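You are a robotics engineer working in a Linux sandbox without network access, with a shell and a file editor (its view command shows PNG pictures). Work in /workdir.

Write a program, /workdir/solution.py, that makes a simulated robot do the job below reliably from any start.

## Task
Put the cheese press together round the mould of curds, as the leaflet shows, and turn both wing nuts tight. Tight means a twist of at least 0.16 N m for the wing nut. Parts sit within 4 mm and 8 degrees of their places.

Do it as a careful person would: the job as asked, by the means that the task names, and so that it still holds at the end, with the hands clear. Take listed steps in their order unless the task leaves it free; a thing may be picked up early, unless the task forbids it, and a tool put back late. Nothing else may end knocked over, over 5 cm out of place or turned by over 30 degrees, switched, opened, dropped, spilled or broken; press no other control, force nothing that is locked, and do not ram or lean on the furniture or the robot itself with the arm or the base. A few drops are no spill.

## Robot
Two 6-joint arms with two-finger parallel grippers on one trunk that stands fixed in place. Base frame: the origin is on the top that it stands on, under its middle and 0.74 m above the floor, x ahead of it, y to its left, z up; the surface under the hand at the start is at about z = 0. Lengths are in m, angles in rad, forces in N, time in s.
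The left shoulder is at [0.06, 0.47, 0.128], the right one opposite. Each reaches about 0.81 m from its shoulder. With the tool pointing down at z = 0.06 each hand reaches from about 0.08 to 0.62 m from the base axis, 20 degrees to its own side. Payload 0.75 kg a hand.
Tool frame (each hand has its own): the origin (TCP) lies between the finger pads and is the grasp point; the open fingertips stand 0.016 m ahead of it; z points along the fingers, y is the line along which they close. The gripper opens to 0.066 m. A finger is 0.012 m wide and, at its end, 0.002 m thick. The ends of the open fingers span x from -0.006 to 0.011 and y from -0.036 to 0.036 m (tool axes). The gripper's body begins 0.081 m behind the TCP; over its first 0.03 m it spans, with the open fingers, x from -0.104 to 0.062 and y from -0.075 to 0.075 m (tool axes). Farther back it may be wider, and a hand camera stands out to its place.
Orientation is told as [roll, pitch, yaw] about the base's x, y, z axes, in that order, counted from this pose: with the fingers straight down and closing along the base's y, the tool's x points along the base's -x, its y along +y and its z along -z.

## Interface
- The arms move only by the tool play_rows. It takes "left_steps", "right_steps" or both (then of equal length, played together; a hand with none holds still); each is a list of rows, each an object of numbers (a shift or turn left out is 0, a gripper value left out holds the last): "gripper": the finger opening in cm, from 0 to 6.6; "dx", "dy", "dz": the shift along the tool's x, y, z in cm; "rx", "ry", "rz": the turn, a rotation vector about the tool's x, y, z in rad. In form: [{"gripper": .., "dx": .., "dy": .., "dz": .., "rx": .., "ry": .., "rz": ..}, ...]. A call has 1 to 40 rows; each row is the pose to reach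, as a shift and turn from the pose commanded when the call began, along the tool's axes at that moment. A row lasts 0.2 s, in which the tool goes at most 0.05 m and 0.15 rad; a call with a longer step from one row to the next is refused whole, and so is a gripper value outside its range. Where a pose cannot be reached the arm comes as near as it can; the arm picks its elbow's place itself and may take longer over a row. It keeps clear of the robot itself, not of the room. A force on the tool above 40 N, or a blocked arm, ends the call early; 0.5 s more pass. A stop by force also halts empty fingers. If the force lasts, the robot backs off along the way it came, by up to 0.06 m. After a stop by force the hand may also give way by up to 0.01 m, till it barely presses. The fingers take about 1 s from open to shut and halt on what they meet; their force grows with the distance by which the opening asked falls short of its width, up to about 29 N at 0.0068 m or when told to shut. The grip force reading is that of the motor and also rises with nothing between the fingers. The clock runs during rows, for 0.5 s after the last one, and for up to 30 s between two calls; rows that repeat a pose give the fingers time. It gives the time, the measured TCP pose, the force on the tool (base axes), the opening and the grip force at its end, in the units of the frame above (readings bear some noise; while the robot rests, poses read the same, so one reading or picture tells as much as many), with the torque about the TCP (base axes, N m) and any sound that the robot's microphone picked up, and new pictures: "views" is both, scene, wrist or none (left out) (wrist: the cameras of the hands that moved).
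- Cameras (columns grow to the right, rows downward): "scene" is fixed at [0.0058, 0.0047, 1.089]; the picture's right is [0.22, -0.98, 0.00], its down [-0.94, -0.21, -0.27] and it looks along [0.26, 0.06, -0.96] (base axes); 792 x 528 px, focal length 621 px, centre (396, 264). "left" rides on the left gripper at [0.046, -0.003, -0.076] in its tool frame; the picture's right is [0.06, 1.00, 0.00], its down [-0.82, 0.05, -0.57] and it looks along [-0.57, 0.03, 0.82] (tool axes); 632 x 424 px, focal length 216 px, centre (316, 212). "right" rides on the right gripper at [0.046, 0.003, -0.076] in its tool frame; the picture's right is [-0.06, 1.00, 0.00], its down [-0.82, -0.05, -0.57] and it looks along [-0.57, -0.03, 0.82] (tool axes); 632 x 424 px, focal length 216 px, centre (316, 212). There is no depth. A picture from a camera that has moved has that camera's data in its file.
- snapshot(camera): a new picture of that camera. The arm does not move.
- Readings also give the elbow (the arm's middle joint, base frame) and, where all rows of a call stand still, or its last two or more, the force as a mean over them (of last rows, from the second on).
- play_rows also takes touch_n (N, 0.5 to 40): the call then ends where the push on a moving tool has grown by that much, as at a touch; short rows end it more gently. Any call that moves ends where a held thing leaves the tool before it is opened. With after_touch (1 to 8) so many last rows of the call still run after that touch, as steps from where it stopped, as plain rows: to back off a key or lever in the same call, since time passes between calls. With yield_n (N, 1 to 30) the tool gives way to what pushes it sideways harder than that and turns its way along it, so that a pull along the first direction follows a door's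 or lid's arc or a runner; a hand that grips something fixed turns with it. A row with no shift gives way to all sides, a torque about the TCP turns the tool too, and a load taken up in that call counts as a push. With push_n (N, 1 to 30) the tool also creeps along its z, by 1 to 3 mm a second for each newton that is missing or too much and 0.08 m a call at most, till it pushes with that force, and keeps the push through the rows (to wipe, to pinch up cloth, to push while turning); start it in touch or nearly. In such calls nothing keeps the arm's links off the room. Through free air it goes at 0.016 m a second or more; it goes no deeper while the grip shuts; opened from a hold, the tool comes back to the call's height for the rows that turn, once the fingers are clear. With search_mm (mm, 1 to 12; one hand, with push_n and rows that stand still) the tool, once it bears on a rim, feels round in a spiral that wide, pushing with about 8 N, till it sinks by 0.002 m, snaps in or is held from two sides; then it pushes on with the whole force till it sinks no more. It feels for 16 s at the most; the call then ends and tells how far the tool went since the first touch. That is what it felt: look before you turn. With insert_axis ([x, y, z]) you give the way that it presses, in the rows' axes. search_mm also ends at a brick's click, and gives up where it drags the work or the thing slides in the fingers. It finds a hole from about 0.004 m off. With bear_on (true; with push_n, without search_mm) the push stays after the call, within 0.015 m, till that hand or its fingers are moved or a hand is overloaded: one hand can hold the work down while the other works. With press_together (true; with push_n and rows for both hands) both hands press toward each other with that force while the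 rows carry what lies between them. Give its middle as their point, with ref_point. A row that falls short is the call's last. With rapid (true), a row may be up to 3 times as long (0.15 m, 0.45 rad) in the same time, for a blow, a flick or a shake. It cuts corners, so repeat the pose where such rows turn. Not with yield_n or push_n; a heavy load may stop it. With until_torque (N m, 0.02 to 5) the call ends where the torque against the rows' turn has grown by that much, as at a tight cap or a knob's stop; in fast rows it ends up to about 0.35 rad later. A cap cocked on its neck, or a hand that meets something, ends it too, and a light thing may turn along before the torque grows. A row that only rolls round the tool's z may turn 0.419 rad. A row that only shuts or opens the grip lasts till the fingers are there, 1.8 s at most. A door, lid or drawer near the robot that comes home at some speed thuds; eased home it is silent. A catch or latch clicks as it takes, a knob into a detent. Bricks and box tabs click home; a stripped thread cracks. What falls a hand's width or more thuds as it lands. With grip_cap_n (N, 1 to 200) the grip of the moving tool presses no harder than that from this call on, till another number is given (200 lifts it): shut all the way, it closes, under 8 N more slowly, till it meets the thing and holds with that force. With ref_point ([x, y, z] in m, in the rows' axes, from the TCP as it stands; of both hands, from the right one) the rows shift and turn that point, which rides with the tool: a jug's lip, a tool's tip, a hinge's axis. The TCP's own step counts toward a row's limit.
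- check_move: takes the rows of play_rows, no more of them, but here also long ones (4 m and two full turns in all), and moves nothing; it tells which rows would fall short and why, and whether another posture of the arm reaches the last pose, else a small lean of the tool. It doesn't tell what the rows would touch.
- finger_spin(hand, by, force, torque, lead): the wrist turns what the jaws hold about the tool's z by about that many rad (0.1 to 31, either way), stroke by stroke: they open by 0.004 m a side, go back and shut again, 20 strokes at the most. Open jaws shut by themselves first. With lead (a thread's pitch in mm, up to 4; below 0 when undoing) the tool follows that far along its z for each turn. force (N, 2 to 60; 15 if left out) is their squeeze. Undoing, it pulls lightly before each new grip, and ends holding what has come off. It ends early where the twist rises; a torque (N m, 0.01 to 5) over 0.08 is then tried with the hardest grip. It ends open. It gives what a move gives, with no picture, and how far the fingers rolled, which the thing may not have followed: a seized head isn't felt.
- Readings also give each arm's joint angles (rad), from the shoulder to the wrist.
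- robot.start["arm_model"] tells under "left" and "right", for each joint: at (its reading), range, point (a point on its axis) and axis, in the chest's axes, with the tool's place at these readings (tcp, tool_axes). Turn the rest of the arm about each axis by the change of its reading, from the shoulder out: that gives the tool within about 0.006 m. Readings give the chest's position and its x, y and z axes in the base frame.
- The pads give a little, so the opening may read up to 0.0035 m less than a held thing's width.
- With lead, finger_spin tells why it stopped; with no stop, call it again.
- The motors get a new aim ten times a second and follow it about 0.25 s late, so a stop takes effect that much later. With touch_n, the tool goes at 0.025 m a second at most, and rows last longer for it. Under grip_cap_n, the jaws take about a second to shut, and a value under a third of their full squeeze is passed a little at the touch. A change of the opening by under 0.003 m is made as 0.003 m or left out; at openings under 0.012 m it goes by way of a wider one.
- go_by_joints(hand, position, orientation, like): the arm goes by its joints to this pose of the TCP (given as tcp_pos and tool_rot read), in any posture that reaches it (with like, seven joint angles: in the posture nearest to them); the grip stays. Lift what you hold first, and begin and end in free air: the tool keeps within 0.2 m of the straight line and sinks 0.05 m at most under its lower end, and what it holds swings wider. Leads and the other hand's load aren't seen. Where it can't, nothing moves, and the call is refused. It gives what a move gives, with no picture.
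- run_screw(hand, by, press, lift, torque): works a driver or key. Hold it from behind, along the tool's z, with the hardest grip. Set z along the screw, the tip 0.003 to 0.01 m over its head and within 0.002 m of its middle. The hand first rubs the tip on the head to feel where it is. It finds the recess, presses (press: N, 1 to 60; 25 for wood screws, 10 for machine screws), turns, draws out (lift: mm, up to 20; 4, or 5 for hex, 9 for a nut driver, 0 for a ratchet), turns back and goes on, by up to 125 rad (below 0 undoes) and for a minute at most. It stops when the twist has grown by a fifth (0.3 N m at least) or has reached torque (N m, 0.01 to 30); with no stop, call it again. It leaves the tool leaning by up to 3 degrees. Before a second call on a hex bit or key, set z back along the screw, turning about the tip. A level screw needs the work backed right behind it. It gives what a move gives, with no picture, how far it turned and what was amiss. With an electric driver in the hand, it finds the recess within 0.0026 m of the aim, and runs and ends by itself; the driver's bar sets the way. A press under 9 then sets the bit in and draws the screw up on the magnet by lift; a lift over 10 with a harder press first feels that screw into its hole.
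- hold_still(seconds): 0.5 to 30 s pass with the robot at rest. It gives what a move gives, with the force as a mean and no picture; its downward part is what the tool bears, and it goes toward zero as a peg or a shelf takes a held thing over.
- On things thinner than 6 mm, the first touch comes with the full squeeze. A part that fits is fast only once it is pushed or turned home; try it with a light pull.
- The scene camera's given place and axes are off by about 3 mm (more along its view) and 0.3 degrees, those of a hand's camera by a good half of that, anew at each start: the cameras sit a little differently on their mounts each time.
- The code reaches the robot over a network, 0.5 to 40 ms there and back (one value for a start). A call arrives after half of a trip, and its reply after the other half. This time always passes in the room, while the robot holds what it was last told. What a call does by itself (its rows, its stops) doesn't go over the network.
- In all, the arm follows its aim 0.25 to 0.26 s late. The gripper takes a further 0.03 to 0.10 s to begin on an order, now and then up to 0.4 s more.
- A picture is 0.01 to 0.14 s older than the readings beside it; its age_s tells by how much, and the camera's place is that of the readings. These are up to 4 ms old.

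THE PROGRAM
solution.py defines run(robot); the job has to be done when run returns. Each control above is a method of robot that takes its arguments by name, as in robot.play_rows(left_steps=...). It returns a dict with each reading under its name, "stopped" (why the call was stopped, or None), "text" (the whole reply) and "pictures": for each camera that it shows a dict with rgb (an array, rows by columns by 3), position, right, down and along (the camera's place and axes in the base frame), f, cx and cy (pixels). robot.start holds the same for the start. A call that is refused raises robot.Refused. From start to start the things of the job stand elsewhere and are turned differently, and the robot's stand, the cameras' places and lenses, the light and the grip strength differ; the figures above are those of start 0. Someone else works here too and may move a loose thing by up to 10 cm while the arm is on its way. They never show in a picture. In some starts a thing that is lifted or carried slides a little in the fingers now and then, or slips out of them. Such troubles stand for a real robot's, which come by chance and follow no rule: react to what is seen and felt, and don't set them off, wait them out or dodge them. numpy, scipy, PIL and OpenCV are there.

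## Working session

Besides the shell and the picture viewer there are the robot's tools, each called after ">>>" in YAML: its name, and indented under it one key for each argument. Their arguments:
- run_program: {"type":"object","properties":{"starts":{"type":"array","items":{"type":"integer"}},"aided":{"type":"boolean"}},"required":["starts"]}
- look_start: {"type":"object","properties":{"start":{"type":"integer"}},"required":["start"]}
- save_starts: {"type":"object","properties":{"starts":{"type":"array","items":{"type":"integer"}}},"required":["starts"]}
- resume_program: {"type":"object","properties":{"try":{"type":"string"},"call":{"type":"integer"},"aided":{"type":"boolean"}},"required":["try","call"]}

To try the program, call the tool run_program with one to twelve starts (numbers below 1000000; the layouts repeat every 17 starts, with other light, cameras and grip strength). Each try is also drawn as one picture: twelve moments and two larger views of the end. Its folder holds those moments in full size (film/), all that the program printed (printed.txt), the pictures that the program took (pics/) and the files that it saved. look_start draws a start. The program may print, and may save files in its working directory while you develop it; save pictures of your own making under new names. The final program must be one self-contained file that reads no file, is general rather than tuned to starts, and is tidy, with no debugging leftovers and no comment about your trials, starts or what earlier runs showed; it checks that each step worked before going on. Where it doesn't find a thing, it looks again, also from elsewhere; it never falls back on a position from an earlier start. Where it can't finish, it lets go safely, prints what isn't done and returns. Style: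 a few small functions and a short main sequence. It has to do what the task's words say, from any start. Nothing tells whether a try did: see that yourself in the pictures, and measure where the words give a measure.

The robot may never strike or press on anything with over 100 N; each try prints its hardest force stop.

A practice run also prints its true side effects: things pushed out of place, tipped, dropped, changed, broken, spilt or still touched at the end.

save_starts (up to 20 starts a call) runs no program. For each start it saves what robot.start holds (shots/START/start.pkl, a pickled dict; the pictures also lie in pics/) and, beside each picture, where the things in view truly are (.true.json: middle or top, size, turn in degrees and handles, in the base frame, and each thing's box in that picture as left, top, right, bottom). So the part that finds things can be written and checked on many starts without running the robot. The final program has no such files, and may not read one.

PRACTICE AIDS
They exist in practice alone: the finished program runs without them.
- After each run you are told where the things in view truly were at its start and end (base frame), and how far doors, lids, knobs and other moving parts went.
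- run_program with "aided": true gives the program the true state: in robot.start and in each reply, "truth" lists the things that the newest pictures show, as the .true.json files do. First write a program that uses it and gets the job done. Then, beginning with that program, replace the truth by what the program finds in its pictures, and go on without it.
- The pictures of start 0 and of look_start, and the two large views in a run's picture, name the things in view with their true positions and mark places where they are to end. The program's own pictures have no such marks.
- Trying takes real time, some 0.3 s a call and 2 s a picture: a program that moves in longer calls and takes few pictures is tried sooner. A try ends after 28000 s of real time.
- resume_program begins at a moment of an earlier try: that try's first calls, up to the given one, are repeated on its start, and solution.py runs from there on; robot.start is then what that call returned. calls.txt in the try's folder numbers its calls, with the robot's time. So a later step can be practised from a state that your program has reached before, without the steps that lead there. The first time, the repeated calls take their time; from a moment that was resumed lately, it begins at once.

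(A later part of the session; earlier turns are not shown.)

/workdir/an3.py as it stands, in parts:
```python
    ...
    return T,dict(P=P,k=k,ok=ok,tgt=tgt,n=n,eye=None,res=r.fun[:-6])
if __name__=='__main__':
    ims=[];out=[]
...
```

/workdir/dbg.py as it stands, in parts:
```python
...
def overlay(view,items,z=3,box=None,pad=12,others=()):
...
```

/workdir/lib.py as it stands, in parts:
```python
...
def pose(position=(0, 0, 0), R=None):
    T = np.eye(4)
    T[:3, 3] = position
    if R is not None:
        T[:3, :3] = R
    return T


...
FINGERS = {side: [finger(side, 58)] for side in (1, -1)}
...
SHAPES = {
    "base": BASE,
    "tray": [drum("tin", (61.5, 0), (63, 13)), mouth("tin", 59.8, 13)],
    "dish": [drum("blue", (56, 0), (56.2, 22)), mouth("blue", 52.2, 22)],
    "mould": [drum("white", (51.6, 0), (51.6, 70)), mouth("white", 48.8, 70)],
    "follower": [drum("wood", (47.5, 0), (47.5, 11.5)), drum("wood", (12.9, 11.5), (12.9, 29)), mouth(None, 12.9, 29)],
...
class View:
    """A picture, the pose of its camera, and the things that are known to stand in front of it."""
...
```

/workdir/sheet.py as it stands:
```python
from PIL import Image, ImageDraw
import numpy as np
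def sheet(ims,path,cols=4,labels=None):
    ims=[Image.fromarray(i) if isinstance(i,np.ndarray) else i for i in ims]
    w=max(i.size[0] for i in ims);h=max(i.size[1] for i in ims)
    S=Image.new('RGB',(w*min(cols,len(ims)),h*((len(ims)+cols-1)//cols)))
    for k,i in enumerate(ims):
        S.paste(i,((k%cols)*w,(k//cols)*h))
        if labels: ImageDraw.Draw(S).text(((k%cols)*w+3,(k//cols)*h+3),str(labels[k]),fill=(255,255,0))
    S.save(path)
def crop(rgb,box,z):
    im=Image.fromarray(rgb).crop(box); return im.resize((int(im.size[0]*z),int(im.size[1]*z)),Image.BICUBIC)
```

>>> resume_program:
  try: "010_start14"
  call: 53
  aided: true

```text
start 14: the program crashed; ended at 452 s after 330 calls; force stops 0; side effects: none; picture: runs/013_start14/film.png
truly, at the start (base frame, m): cheese press base middle [0.205, 0.041, 0.1], turned -97.0 degrees; drip tray middle [0.373, 0.204, 0.007], turned -91.0 degrees; draining dish middle [0.202, 0.266, 0.011], turned -88.0 degrees; curd mould middle [0.146, -0.204, 0.035], turned -7.0 degrees; wooden follower middle [0.308, -0.406, 0.015], turned -114.0 degrees; pusher block middle [0.315, -0.169, 0.017], turned -9.0 degrees; pressure bar middle [0.339, -0.002, 0.01], turned -83.0 degrees; pressure gauge middle [0.305, 0.375, 0.036], turned -90.0 degrees; press spring middle [0.061, 0.053, 0.015], turned 67.0 degrees; brass collar middle [-0.001, 0.223, 0.004], turned 152.0 degrees; press spring middle [0.058, -0.172, 0.015], turned -69.0 degrees; brass collar middle [0.006, -0.127, 0.004], turned -168.0 degrees; wing nut middle [0.096, 0.22, 0.008], turned 95.0 degrees; wing nut middle [0.196, -0.367, 0.008], turned -16.0 degrees; leaflet middle [0.593, -0.007, 0.133], turned -90.0 degrees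; dairy towel middle [0.58, -0.37, 0.008], turned -82.0 degrees
truly, at the end (base frame, m): cheese press base middle [0.205, 0.041, 0.1], turned -97.0 degrees; drip tray middle [0.205, 0.042, 0.037], turned -169.0 degrees; draining dish middle [0.204, 0.045, 0.044], turned -110.0 degrees; curd mould middle [0.204, 0.045, 0.073], turned 1.0 degrees; wooden follower middle [0.204, 0.045, 0.101], turned -71.0 degrees; pusher block middle [0.204, 0.045, 0.115], turned -9.0 degrees; pressure bar middle [0.083, 0.05, 0.018], turned -88.0 degrees; pressure gauge middle [0.305, 0.375, 0.036], turned -90.0 degrees; press spring middle [0.03, 0.06, 0.015], turned 70.0 degrees; brass collar middle [-0.001, 0.223, 0.004], turned 152.0 degrees; press spring middle [0.058, -0.172, 0.015], turned -69.0 degrees; brass collar middle [0.006, -0.127, 0.004], turned -168.0 degrees; wing nut middle [0.096, 0.22, 0.008], turned 95.0 degrees; wing nut middle [0.196, -0.367, 0.008], turned -16.0 degrees; leaflet middle [0.593, -0.007, 0.133], turned -90.0 degrees
.11] sup 0.75 n 116
[34] base base: moved [ 0.37  0.72  0.63  0.06 -0.09 -0.08] sup 0.76 n 103
   believed [ -2.6   -2.36 119.08   0.02  -0.24  90.45] true [ -3.36  -5.45 117.   153.   -90.  ]
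entry: -0.9 mm short
seated at [-2.93 -1.66 98.49  0.31  0.5  89.87] expected 101.0
   believed [-2.93 -1.66 98.49  0.31  0.5  89.87] true [ -3.48  -4.46  98.   132.   -90.  ]
[35] base base: moved [-0.3  -0.76 -0.17 -0.07  0.06  0.04] sup 0.46 n 169
[36] after block: moved [ 0.16  0.6  -0.07  0.3   1.25 -0.12] sup 0.87 n 69
rests at [-3.54 -1.58 98.42 -0.89  1.11 89.86]
   believed [-2.93 -1.66 98.49 -0.   -0.   89.87] true [ -4.48  -4.58  98.   132.   -90.  ]
== checkpoint block call 305
## bar right cost 3.69 pick [39.43  0.   12.  ] put [ 8.97 -1.55 12.16] cpu 0.2
[37] pick bar: moved [ 1.97  2.06  0.4  -0.06  0.01  0.7 ] sup 0.98 n 139
at grasp [-0.46 -0.46  0.51  0.1  -0.43 -0.11]
gap 0.0353 0.036000000000000004
lifted, gap 0.0353 force [ 0.3 -0.3 -6. ]
[38] held bar: moved [-0.41  0.15 -0.31 -0.28  0.59  0.26] sup 0.89 n 103
[39] base base: moved [-0.  0.  0.  0.  0.  0.] sup 0.00 n 0
[40] held bar: moved [ 0.56  0.5  -0.21  0.03 -1.76  0.07] sup 0.83 n 105
[41] base base: moved [-0.97 -2.13 -2.74  0.    0.    0.02] sup 0.92 n 28
   believed [ -0.66   1.13 202.6    0.01   0.36  -0.07] true [  1.6   -4.84 199.   219.    -1.  ]
entry: 7.4 mm short
[42] held bar: moved [-0.57 -1.31  0.68 -0.99  0.88 -0.28] sup 0.81 n 100
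[43] base base: moved [-0.  0.  0.  0.  0.  0.] sup 0.00 n 0
   believed [  0.71   0.74 203.29  -0.74  -0.73  -0.32] true [  1.6   -4.84 199.   219.    -1.  ]
seated at [  3.85 -17.18 197.73  -2.02  -2.     0.78] expected 135.0
   believed [  3.85 -17.18 197.73  -2.02  -2.     0.78] true [  4.79 -22.58 193.   219.     0.  ]
[44] base base: moved [ 1.03  2.11  2.6  -0.2   0.77  0.08] sup 0.79 n 60
[45] after bar: moved [ 1.44  2.87 -3.63 -0.28  0.12 -0.59] sup 0.30 n 133
rests at [  0.83 -16.15 194.1   -0.09  -0.3    0.24]
   believed [  3.85 -17.18 197.73  -0.    -0.     0.82] true [   5.94 -122.19    0.     36.      9.  ]
== checkpoint bar call 383
Traceback (most recent call last):
  File "solution.py", line 1080, in run
    cost,arm,grip,start,end,part=P[0]
                                 ~^^^
IndexError: list index out of range
```

```bash
cd /workdir && head -88 runs/013_start14/printed.txt | cut -c1-170
```

```text
## tray left cost 1.93 pick [17.54  4.5   0.  ] put [-34.12   4.5    0.  ] cpu 0.8
[0] pick tray: moved [ 0.65  2.57  0.73 -0.09  0.05 -0.01] sup 0.84 n 219
at grasp [ 0.01 -0.44  0.7  -0.05 -0.11  0.01]
gap 0.0023 0.003
lifted, gap 0.0023 force [-0.4 -0.2 -8.3]
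[1] held tray: moved [ 4.09  0.9  -3.33 -1.68  0.59  0.17] sup 0.73 n 155
[2] base base: moved [-1.01 -0.24 -1.38 -0.03 -0.28  0.03] sup 0.53 n 58
[3] held tray: moved [ 0.64 -0.   -0.75 -0.32 -0.33  0.2 ] sup 0.76 n 159
[4] base base: moved [ 0.18  1.21  1.2   0.21  0.04 -0.1 ] sup 0.40 n 60
   believed [  2.07   0.82  41.24  -0.13   0.16 -75.04] true [  1.48  -3.85  42.    60.   -73.  ]
entry: -0.5 mm short
seated at [  0.5    2.53  31.34   0.67  -0.5  -75.  ] expected 29.6
   believed [  0.5    2.53  31.34   0.67  -0.5  -75.  ] true [  0.24  -1.99  36.    49.   -73.  ]
[5] base base: moved [-0.13 -0.17  0.22 -0.09  0.13  0.11] sup 0.71 n 87
[6] after tray: moved [-3.14  0.29 -0.87  0.04 -0.23 -2.66] sup 0.95 n 252
rests at [  0.59  -0.62  30.49   0.16   0.2  -75.  ]
   believed [  0.5    2.53  31.34   0.     0.   -75.  ] true [  0.12  -0.99  30.    43.   -73.  ]
== checkpoint tray call 96
## dish left cost 2.16 pick [-20.85   0.     0.  ] put [-34.84   0.06  -0.13] cpu 0.7
[7] pick dish: moved [-0.06  1.33  0.96 -0.13 -0.32  1.19] sup 0.95 n 253
at grasp [ 0.13 -1.83  1.33 -0.53 -0.47  0.05]
gap 0.003 0.0035
lifted, gap 0.003 force [ 1.6  0.7 -6.5]
[8] held dish: moved [ 1.77  2.85 -2.21 -0.11 -1.08  2.48] sup 0.71 n 203
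[9] base base: moved [-0.1  -0.31 -2.49  0.02 -0.55 -0.21] sup 0.55 n 54
[10] held dish: moved [-0.89 -0.08  1.43 -0.19  0.87 -2.  ] sup 0.73 n 202
[11] base base: moved [ 0.5  -2.24  1.57 -0.    0.12  0.21] sup 0.51 n 54
   believed [  1.07  -0.2   45.81   0.15   0.38 -15.09] true [  2.98   0.37  44.    67.   -11.  ]
entry: -0.1 mm short
seated at [ -0.16   0.58  33.74   0.    -0.51 -15.  ] expected 32.0
   believed [ -0.16   0.58  33.74   0.    -0.51 -15.  ] true [  1.86   1.24  33.    55.   -11.  ]
[12] base base: moved [-0.23  1.22  0.31 -0.05 -0.16  0.06] sup 0.57 n 97
[13] after dish: moved [-0.22 -0.97  0.43  0.08  0.15  1.19] sup 0.96 n 220
rests at [  0.82   0.48  34.18  -0.17   0.06 -15.  ]
   believed [ -0.16   0.58  33.74  -0.    -0.   -15.  ] true [  1.99   0.24  33.    55.   -11.  ]
== checkpoint dish call 148
## mould right cost 2.40 pick [-14.08   0.    12.  ] put [ 3.56 -0.68 12.15] cpu 0.8
[14] pick mould: moved [ 2.95 -0.76  1.88  0.06 -0.25 -1.51] sup 0.71 n 263
at grasp [0.74 2.28 2.11 0.78 0.09 0.12]
gap 0.003 0.003
lifted, gap 0.003 force [ -0.6   0.6 -10.1]
[15] held mould: moved [-1.99 -2.9  -4.61  0.93 -0.5   0.87] sup 0.47 n 230
[16] base base: moved [ 0.03 -0.38  0.01  0.12  0.16  0.15] sup 0.90 n 37
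[17] held mould: moved [-0.53 -0.23  2.19 -0.33 -0.2  -0.43] sup 0.55 n 228
[18] base base: moved [ 0.74  1.69 -0.12 -0.02 -0.05 -0.16] sup 0.62 n 52
   believed [  0.33   0.72  59.93   0.13  -0.09 105.12] true [ -1.24   1.86  57.   131.   -80.  ]
entry: 3.0 mm short
[19] held mould: moved [ 2.08  0.8   2.34 -1.09 -1.01  3.98] sup 0.46 n 225
[20] base base: moved [-0.26 -0.78 -0.26 -0.09 -0.29  0.06] sup 0.53 n 66
   believed [ -1.76   3.51  55.51   0.35  -1.03 105.19] true [ -1.36   2.86  52.   126.   -79.  ]
seated at [ -0.27  -0.5   39.65   0.82   0.44 105.49] expected 36.00000000000001
   believed [ -0.27  -0.5   39.65   0.82   0.44 105.49] true [  0.99   0.12  38.   108.   -78.  ]
[21] base base: moved [ 0.17  0.7   0.26 -0.01  0.04 -0.  ] sup 0.80 n 54
[22] after mould: moved [ 1.35 -0.33 -1.38  1.25 -0.47 -0.64] sup 0.61 n 225
rests at [ -0.11   0.87  38.25   1.42   0.59 105.48]
   believed [ -0.27  -0.5   39.65   0.    -0.   105.48] true [  1.99   0.24  38.   108.   -78.  ]
== checkpoint mould call 207
## follower right cost 2.73 pick [-8.45  0.   12.  ] put [-20.96  -0.62  12.56] cpu 0.3
[23] pick follower: moved [ 6.08  1.82  1.88 -0.03  0.01 -0.02] sup 0.80 n 227
at grasp [ 1.25 -0.35  1.76  0.08 -0.12 -0.21]
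gap 0.0243 0.026000000000000002
lifted, gap 0.0243 force [-0.9  2.1 -5.6]
[24] held follower: moved [ 0.04  0.35 -0.94  0.83 -0.29  0.75] sup 0.73 n 185
[25] base base: moved [ 0.02  0.91 -0.37 -0.28 -0.11 -0.05] sup 0.90 n 43
[26] held follower: moved [-0.04 -0.14  0.08 -0.1  -0.08  0.16] sup 0.82 n 184
[27] base base: moved [ 0.31  1.77 -1.04 -0.3  -0.73  0.04] sup 0.82 n 53
   believed [ -1.17   1.85 106.77  -0.16  -0.05  29.37] true [ -6.95  -0.85 101.   137.    29.  ]
entry: 0.2 mm short
seated at [-0.26 -0.42 88.53  0.29  0.63 29.86] expected 89.0
   believed [-0.26 -0.42 88.53  0.29  0.63 29.86] true [ -4.6   -3.59  86.   117.    28.  ]
[28] base base: moved [-0.24 -2.04  1.05  0.34  0.18 -0.13] sup 0.88 n 50
[29] after follower: moved [-0.82  1.91 -0.91 -0.08  0.99 -0.08] sup 0.70 n 76
rests at [-2.06 -1.49 87.65 -1.    0.06 29.86]
   believed [-0.26 -0.42 88.53 -0.    0.   29.86] true [ -4.6   -3.59  86.   116.    28.  ]
== checkpoint follower call 255
## block right cost 2.55 pick [ 1.27  0.   12.  ] put [-21.31  -1.29  12.76] cpu 0.4
[30] pick block: moved [ 4.02  1.37  0.12 -0.01 -0.06  0.75] sup 0.93 n 103
at grasp [ 0.04  0.75  1.27  0.31 -0.08  0.1 ]
gap 0.0464 0.048
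lifted, gap 0.0464 force [ 0.6 -0.7 -5.7]
[31] held block: moved [ 0.27  0.59  0.38  1.22 -1.42 -0.56] sup 0.75 n 116
[32] base base: moved [ 0.01 -0.84 -0.29  0.16 -0.04 -0.01] sup 0.61 n 117
[33] held block: moved [-0.12 -0.05  0.05 -0.09  0.28  0.11] sup 0.75 n 116
[34] base base: moved [ 0.37  0.72  0.63  0.06 -0.09 -0.08] sup 0.76 n 103
   believed [ -2.6   -2.36 119.08   0.02  -0.24  90.45] true [ -3.36  -5.45 117.   153.   -90.  ]
entry: -0.9 mm short
seated at [-2.93 -1.66 98.49  0.31  0.5  89.87] expected 101.0
   believed [-2.93 -1.66 98.49  0.31  0.5  89.87] true [ -3.48  -4.46  98.   132.   -90.  ]
```

```bash
cd /workdir && cat > show.py <<'E'
from dbg import *
import sys
def view_of(e):
    v=View(dict(f=e['f'],cx=e['centre'][0]+.5,cy=e['centre'][1]+.5,rgb=e['image']),e['camera'],table=e['table'])
    if e['hand'] is not None: v.front=[(shape,e['hand']@pose(Y*side*e['gap']/2)) for side,shape in FINGERS.items()]
    return v
def load(run): return pickle.load(open(glob.glob(f'runs/{run}*/log.pkl')[0],'rb'))
if __name__=='__main__':
    L=load(sys.argv[1]); ims=[]; cols=int(sys.argv[2])
    for a in sys.argv[3:]:
        zoom=a.endswith('z'); i=int(a.rstrip('z')); e=L[i]; v=view_of(e); oth=[(SHAPES[k],T) for k,T in e['others']]
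        items=[(SHAPES[e['kind']],e['T'])]
        im=overlay(v,items,z=500 if zoom else 1,box=None if zoom else (0,0,*v.size),others=oth)
        im=cv2.copyMakeBorder(im,0,max(0,(500 if zoom else 424)-im.shape[0]),0,max(0,(500 if zoom else 632)-im.shape[1]),cv2.BORDER_CONSTANT)
        cv2.putText(im,'%d %s %s'%(i,e['tag'],e['kind']),(4,16),0,.55,(255,255,0),2); ims.append(im)
    h=max(i.shape[0] for i in ims); w=max(i.shape[1] for i in ims)
    ims=[cv2.copyMakeBorder(i,0,h-i.shape[0],0,w-i.shape[1],cv2.BORDER_CONSTANT) for i in ims]
    while len(ims)%cols: ims.append(0*ims[0])
    cv2.imwrite('v/s.png',np.vstack([np.hstack(ims[i:i+cols]) for i in range(0,len(ims),cols)])[...,::-1])
E
python show.py 013 3 4 18 27 34 39 41
```

```text
(no output)
```

View /workdir/v/s.png

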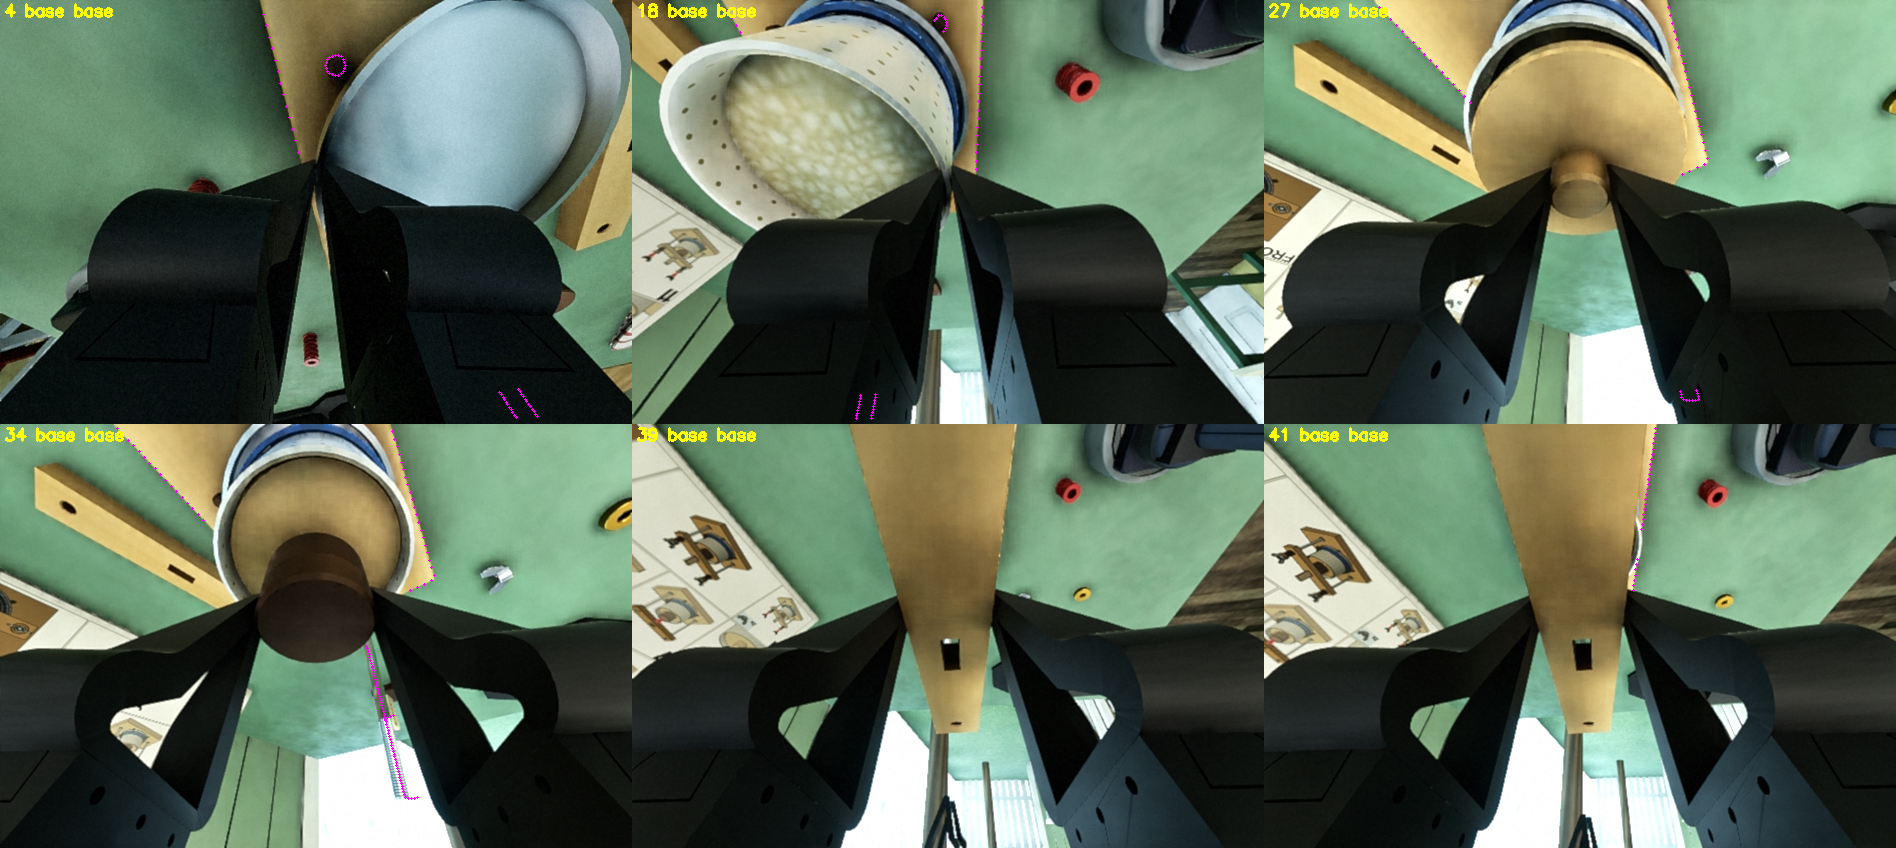

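```bash
cd /workdir && grep -n "entry: 3.0" -B9 -A26 runs/013_start14/all.txt | cut -c1-110 | grep -v "^.*\[1[0-9]\]\|^.*\[2[0-9]\]"; grep -n "entry: 7.4" -B7 -A45 runs/013_start14/all.txt | cut -c1-100 | awk 'NR<9 || NR%2==0'
```

```text
95-   sink [-1.97 -2.82 -9.32] lag -14.3 free -14.4 [ 0.4  7.5 -1.1]
96-   sink [-0.59 -0.7  -4.7 ] lag -17.2 free -14.4 [ 1.7 11.6 -0.3]
97-   sink [-0.45 -0.59 -4.34] lag -16.1 free -14.4 [ 2.2 14.1  1.3]
98-   sink [-0.39 -0.35 -3.89] lag -15.1 free -14.4 [ 2.7 14.   0.9]
99-   sink [-0.16 -0.63 -3.4 ] lag -14.0 free -14.4 [ 1.8 12.8  2.3]
100-   sink [-0.38  0.57 -3.33] lag -12.5 free -14.4 [-0.8  5.5 -0.7]
101-   sink [-0.49  0.28 -3.3 ] lag -11.1 free -14.4 [1.4 7.5 1.1]
102-   sink [-0.64 -0.25 -3.06] lag -9.9 free -14.4 [0.8 6.4 2.7]
103-   sink [-0.63 -0.69 -2.96] lag -8.5 free -14.4 [0.6 6.  3.5]
104:entry: 3.0 mm short
107-   believed [ -1.76   3.51  55.51   0.35  -1.03 105.19] true [ -1.36   2.86  52.   126.   -79.  ]
108-  circle 0.002 [-3.29 -2.29 -5.53] [0.6 0.6 0.9]
109-  circle 0.002 [-1.15  0.93 -0.76] [ 2.5  6.1 -1.7]
110-  circle 0.002 [-0.62  2.51  1.31] [-0.3  1.5 -2.9]
111-  circle 0.002 [-0.13  2.8   1.53] [-2.9 -8.7 -4.9]
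112-   sink [ -1.72  -3.63 -20.01] lag -16.0 free -14.4 [1.7 9.4 1. ]
113-   sink [ -1.63  -4.96 -17.45] lag -14.8 free -14.4 [ 2.2 14.5  2.1]
114-   sink [ -1.43  -5.16 -16.49] lag -11.9 free -14.4 [ 1.6 12.2  1.6]
115-   sink [ -0.97  -4.77 -15.65] lag -8.8 free -14.4 [ 1.  11.4  4. ]
116-seated at [ -0.27  -0.5   39.65   0.82   0.44 105.49] expected 36.00000000000001
117-   believed [ -0.27  -0.5   39.65   0.82   0.44 105.49] true [  0.99   0.12  38.   108.   -78.  ]
120-rests at [ -0.11   0.87  38.25   1.42   0.59 105.48]
121-   believed [ -0.27  -0.5   39.65   0.    -0.   105.48] true [  1.99   0.24  38.   108.   -78.  ]
122-== checkpoint mould call 207
123-## follower right cost 2.73 pick [-8.45  0.   12.  ] put [-20.96  -0.62  12.56] cpu 0.3
125-   sink [  0.64   0.12 -11.18] lag 2.5 free 0.8 [ 1.7 -1.9  4.2]
126-   sink [-0.39 -0.7  -7.71] lag 2.0 free 2.0 [ 1.4 -0.9  4. ]
127-   sink [-0.67 -0.83 -4.97] lag 2.3 free 2.3 [1.4 0.  3. ]
128-   sink [-0.83 -1.04 -2.26] lag 2.6 free 2.6 [0.3 0.5 3.8]
129-   sink [ 0.96 -0.68 -0.26] lag 2.8 free 2.8 [0.9 1.2 3.4]
130-at grasp [ 1.25 -0.35  1.76  0.08 -0.12 -0.21]
213-   sink [ 0.67  1.02 -7.98] lag -15.9 free -15.9 [ 4.6 15.4  3.4]
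214-   sink [ 0.61  0.4  -6.93] lag -14.0 free -15.9 [ 3.3 13.6  4.5]
215-   sink [ 0.44 -0.04 -3.17] lag -14.8 free -14.8 [ 3.7 14.3  3.6]
216-   sink [ 0.44 -0.02 -0.18] lag -14.7 free -14.7 [ 3.4 13.9  3.8]
217-[40] held bar: moved [ 0.56  0.5  -0.21  0.03 -1.76  0.07] sup 0.83 n 105
218-[41] base base: moved [-0.97 -2.13 -2.74  0.    0.    0.02] sup 0.92 n 28
219-   believed [ -0.66   1.13 202.6    0.01   0.36  -0.07] true [  1.6   -4.84 199.   219.    -1.  
220:entry: 7.4 mm short
222-[43] base base: moved [-0.  0.  0.  0.  0.  0.] sup 0.00 n 0
224-  circle 0.002 [-0.38  0.74 -8.05] [ -2.6 -10.6  -2.7]
226-  circle 0.002 [-0.16  1.25 -8.36] [1.8 6.4 4.3]
228-  circle 0.003 [ 0.27  1.82 -7.96] [ -3.4 -12.1  -2.8]
230-  circle 0.003 [ 0.48  2.07 -8.37] [3.5 9.9 8.5]
232-  circle 0.004 [ 0.07  0.07 -7.65] [ -2.4 -12.2  -2. ]
234-  circle 0.004 [ 1.18  2.66 -8.08] [ 3.5 13.3  9.4]
236-  circle 0.005 [ 0.92  0.51 -7.78] [-1.7 -9.  -0.7]
238-  circle 0.005 [ 2.15  2.78 -8.04] [ 4.9 12.5  7.4]
240-  circle 0.006 [ 1.7   0.1  -7.64] [ -2.1 -11.6  -2.2]
242-  circle 0.006 [ 4.83  3.83 -7.62] [ 3.3 11.1  7.1]
244-  circle 0.007 [ 3.17 -1.79 -7.31] [ -2.3 -13.2  -2.9]
246-  circle 0.007 [ 8.64  4.65 -7.49] [ 1.  11.9  7.8]
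248-  circle 0.008 [ 2.84 -3.03 -7.07] [ -3.7 -13.   -2.7]
250-  circle 0.008 [11.25  5.53 -7.07] [ 1.6 11.9  8.5]
252-  circle 0.009000000000000001 [ 2.92 -3.44 -6.95] [ -1.9 -10.3  -2.2]
254-  circle 0.009000000000000001 [12.7   5.32 -6.72] [ 0.8 11.5  8.1]
256-  circle 0.01 [ 3.13 -4.9  -6.45] [ -2.2 -10.9  -3.2]
258-  circle 0.01 [15.56  7.44 -6.72] [ 0.5 11.7  7.5]
260-  circle 0.011 [ 5.26 -6.15 -6.39] [ -2.1 -10.9  -3.4]
262-  circle 0.011 [18.14  8.68  3.01] [ 0.  12.5  2.6]
264-seated at [  3.85 -17.18 197.73  -2.02  -2.     0.78] expected 135.0
```

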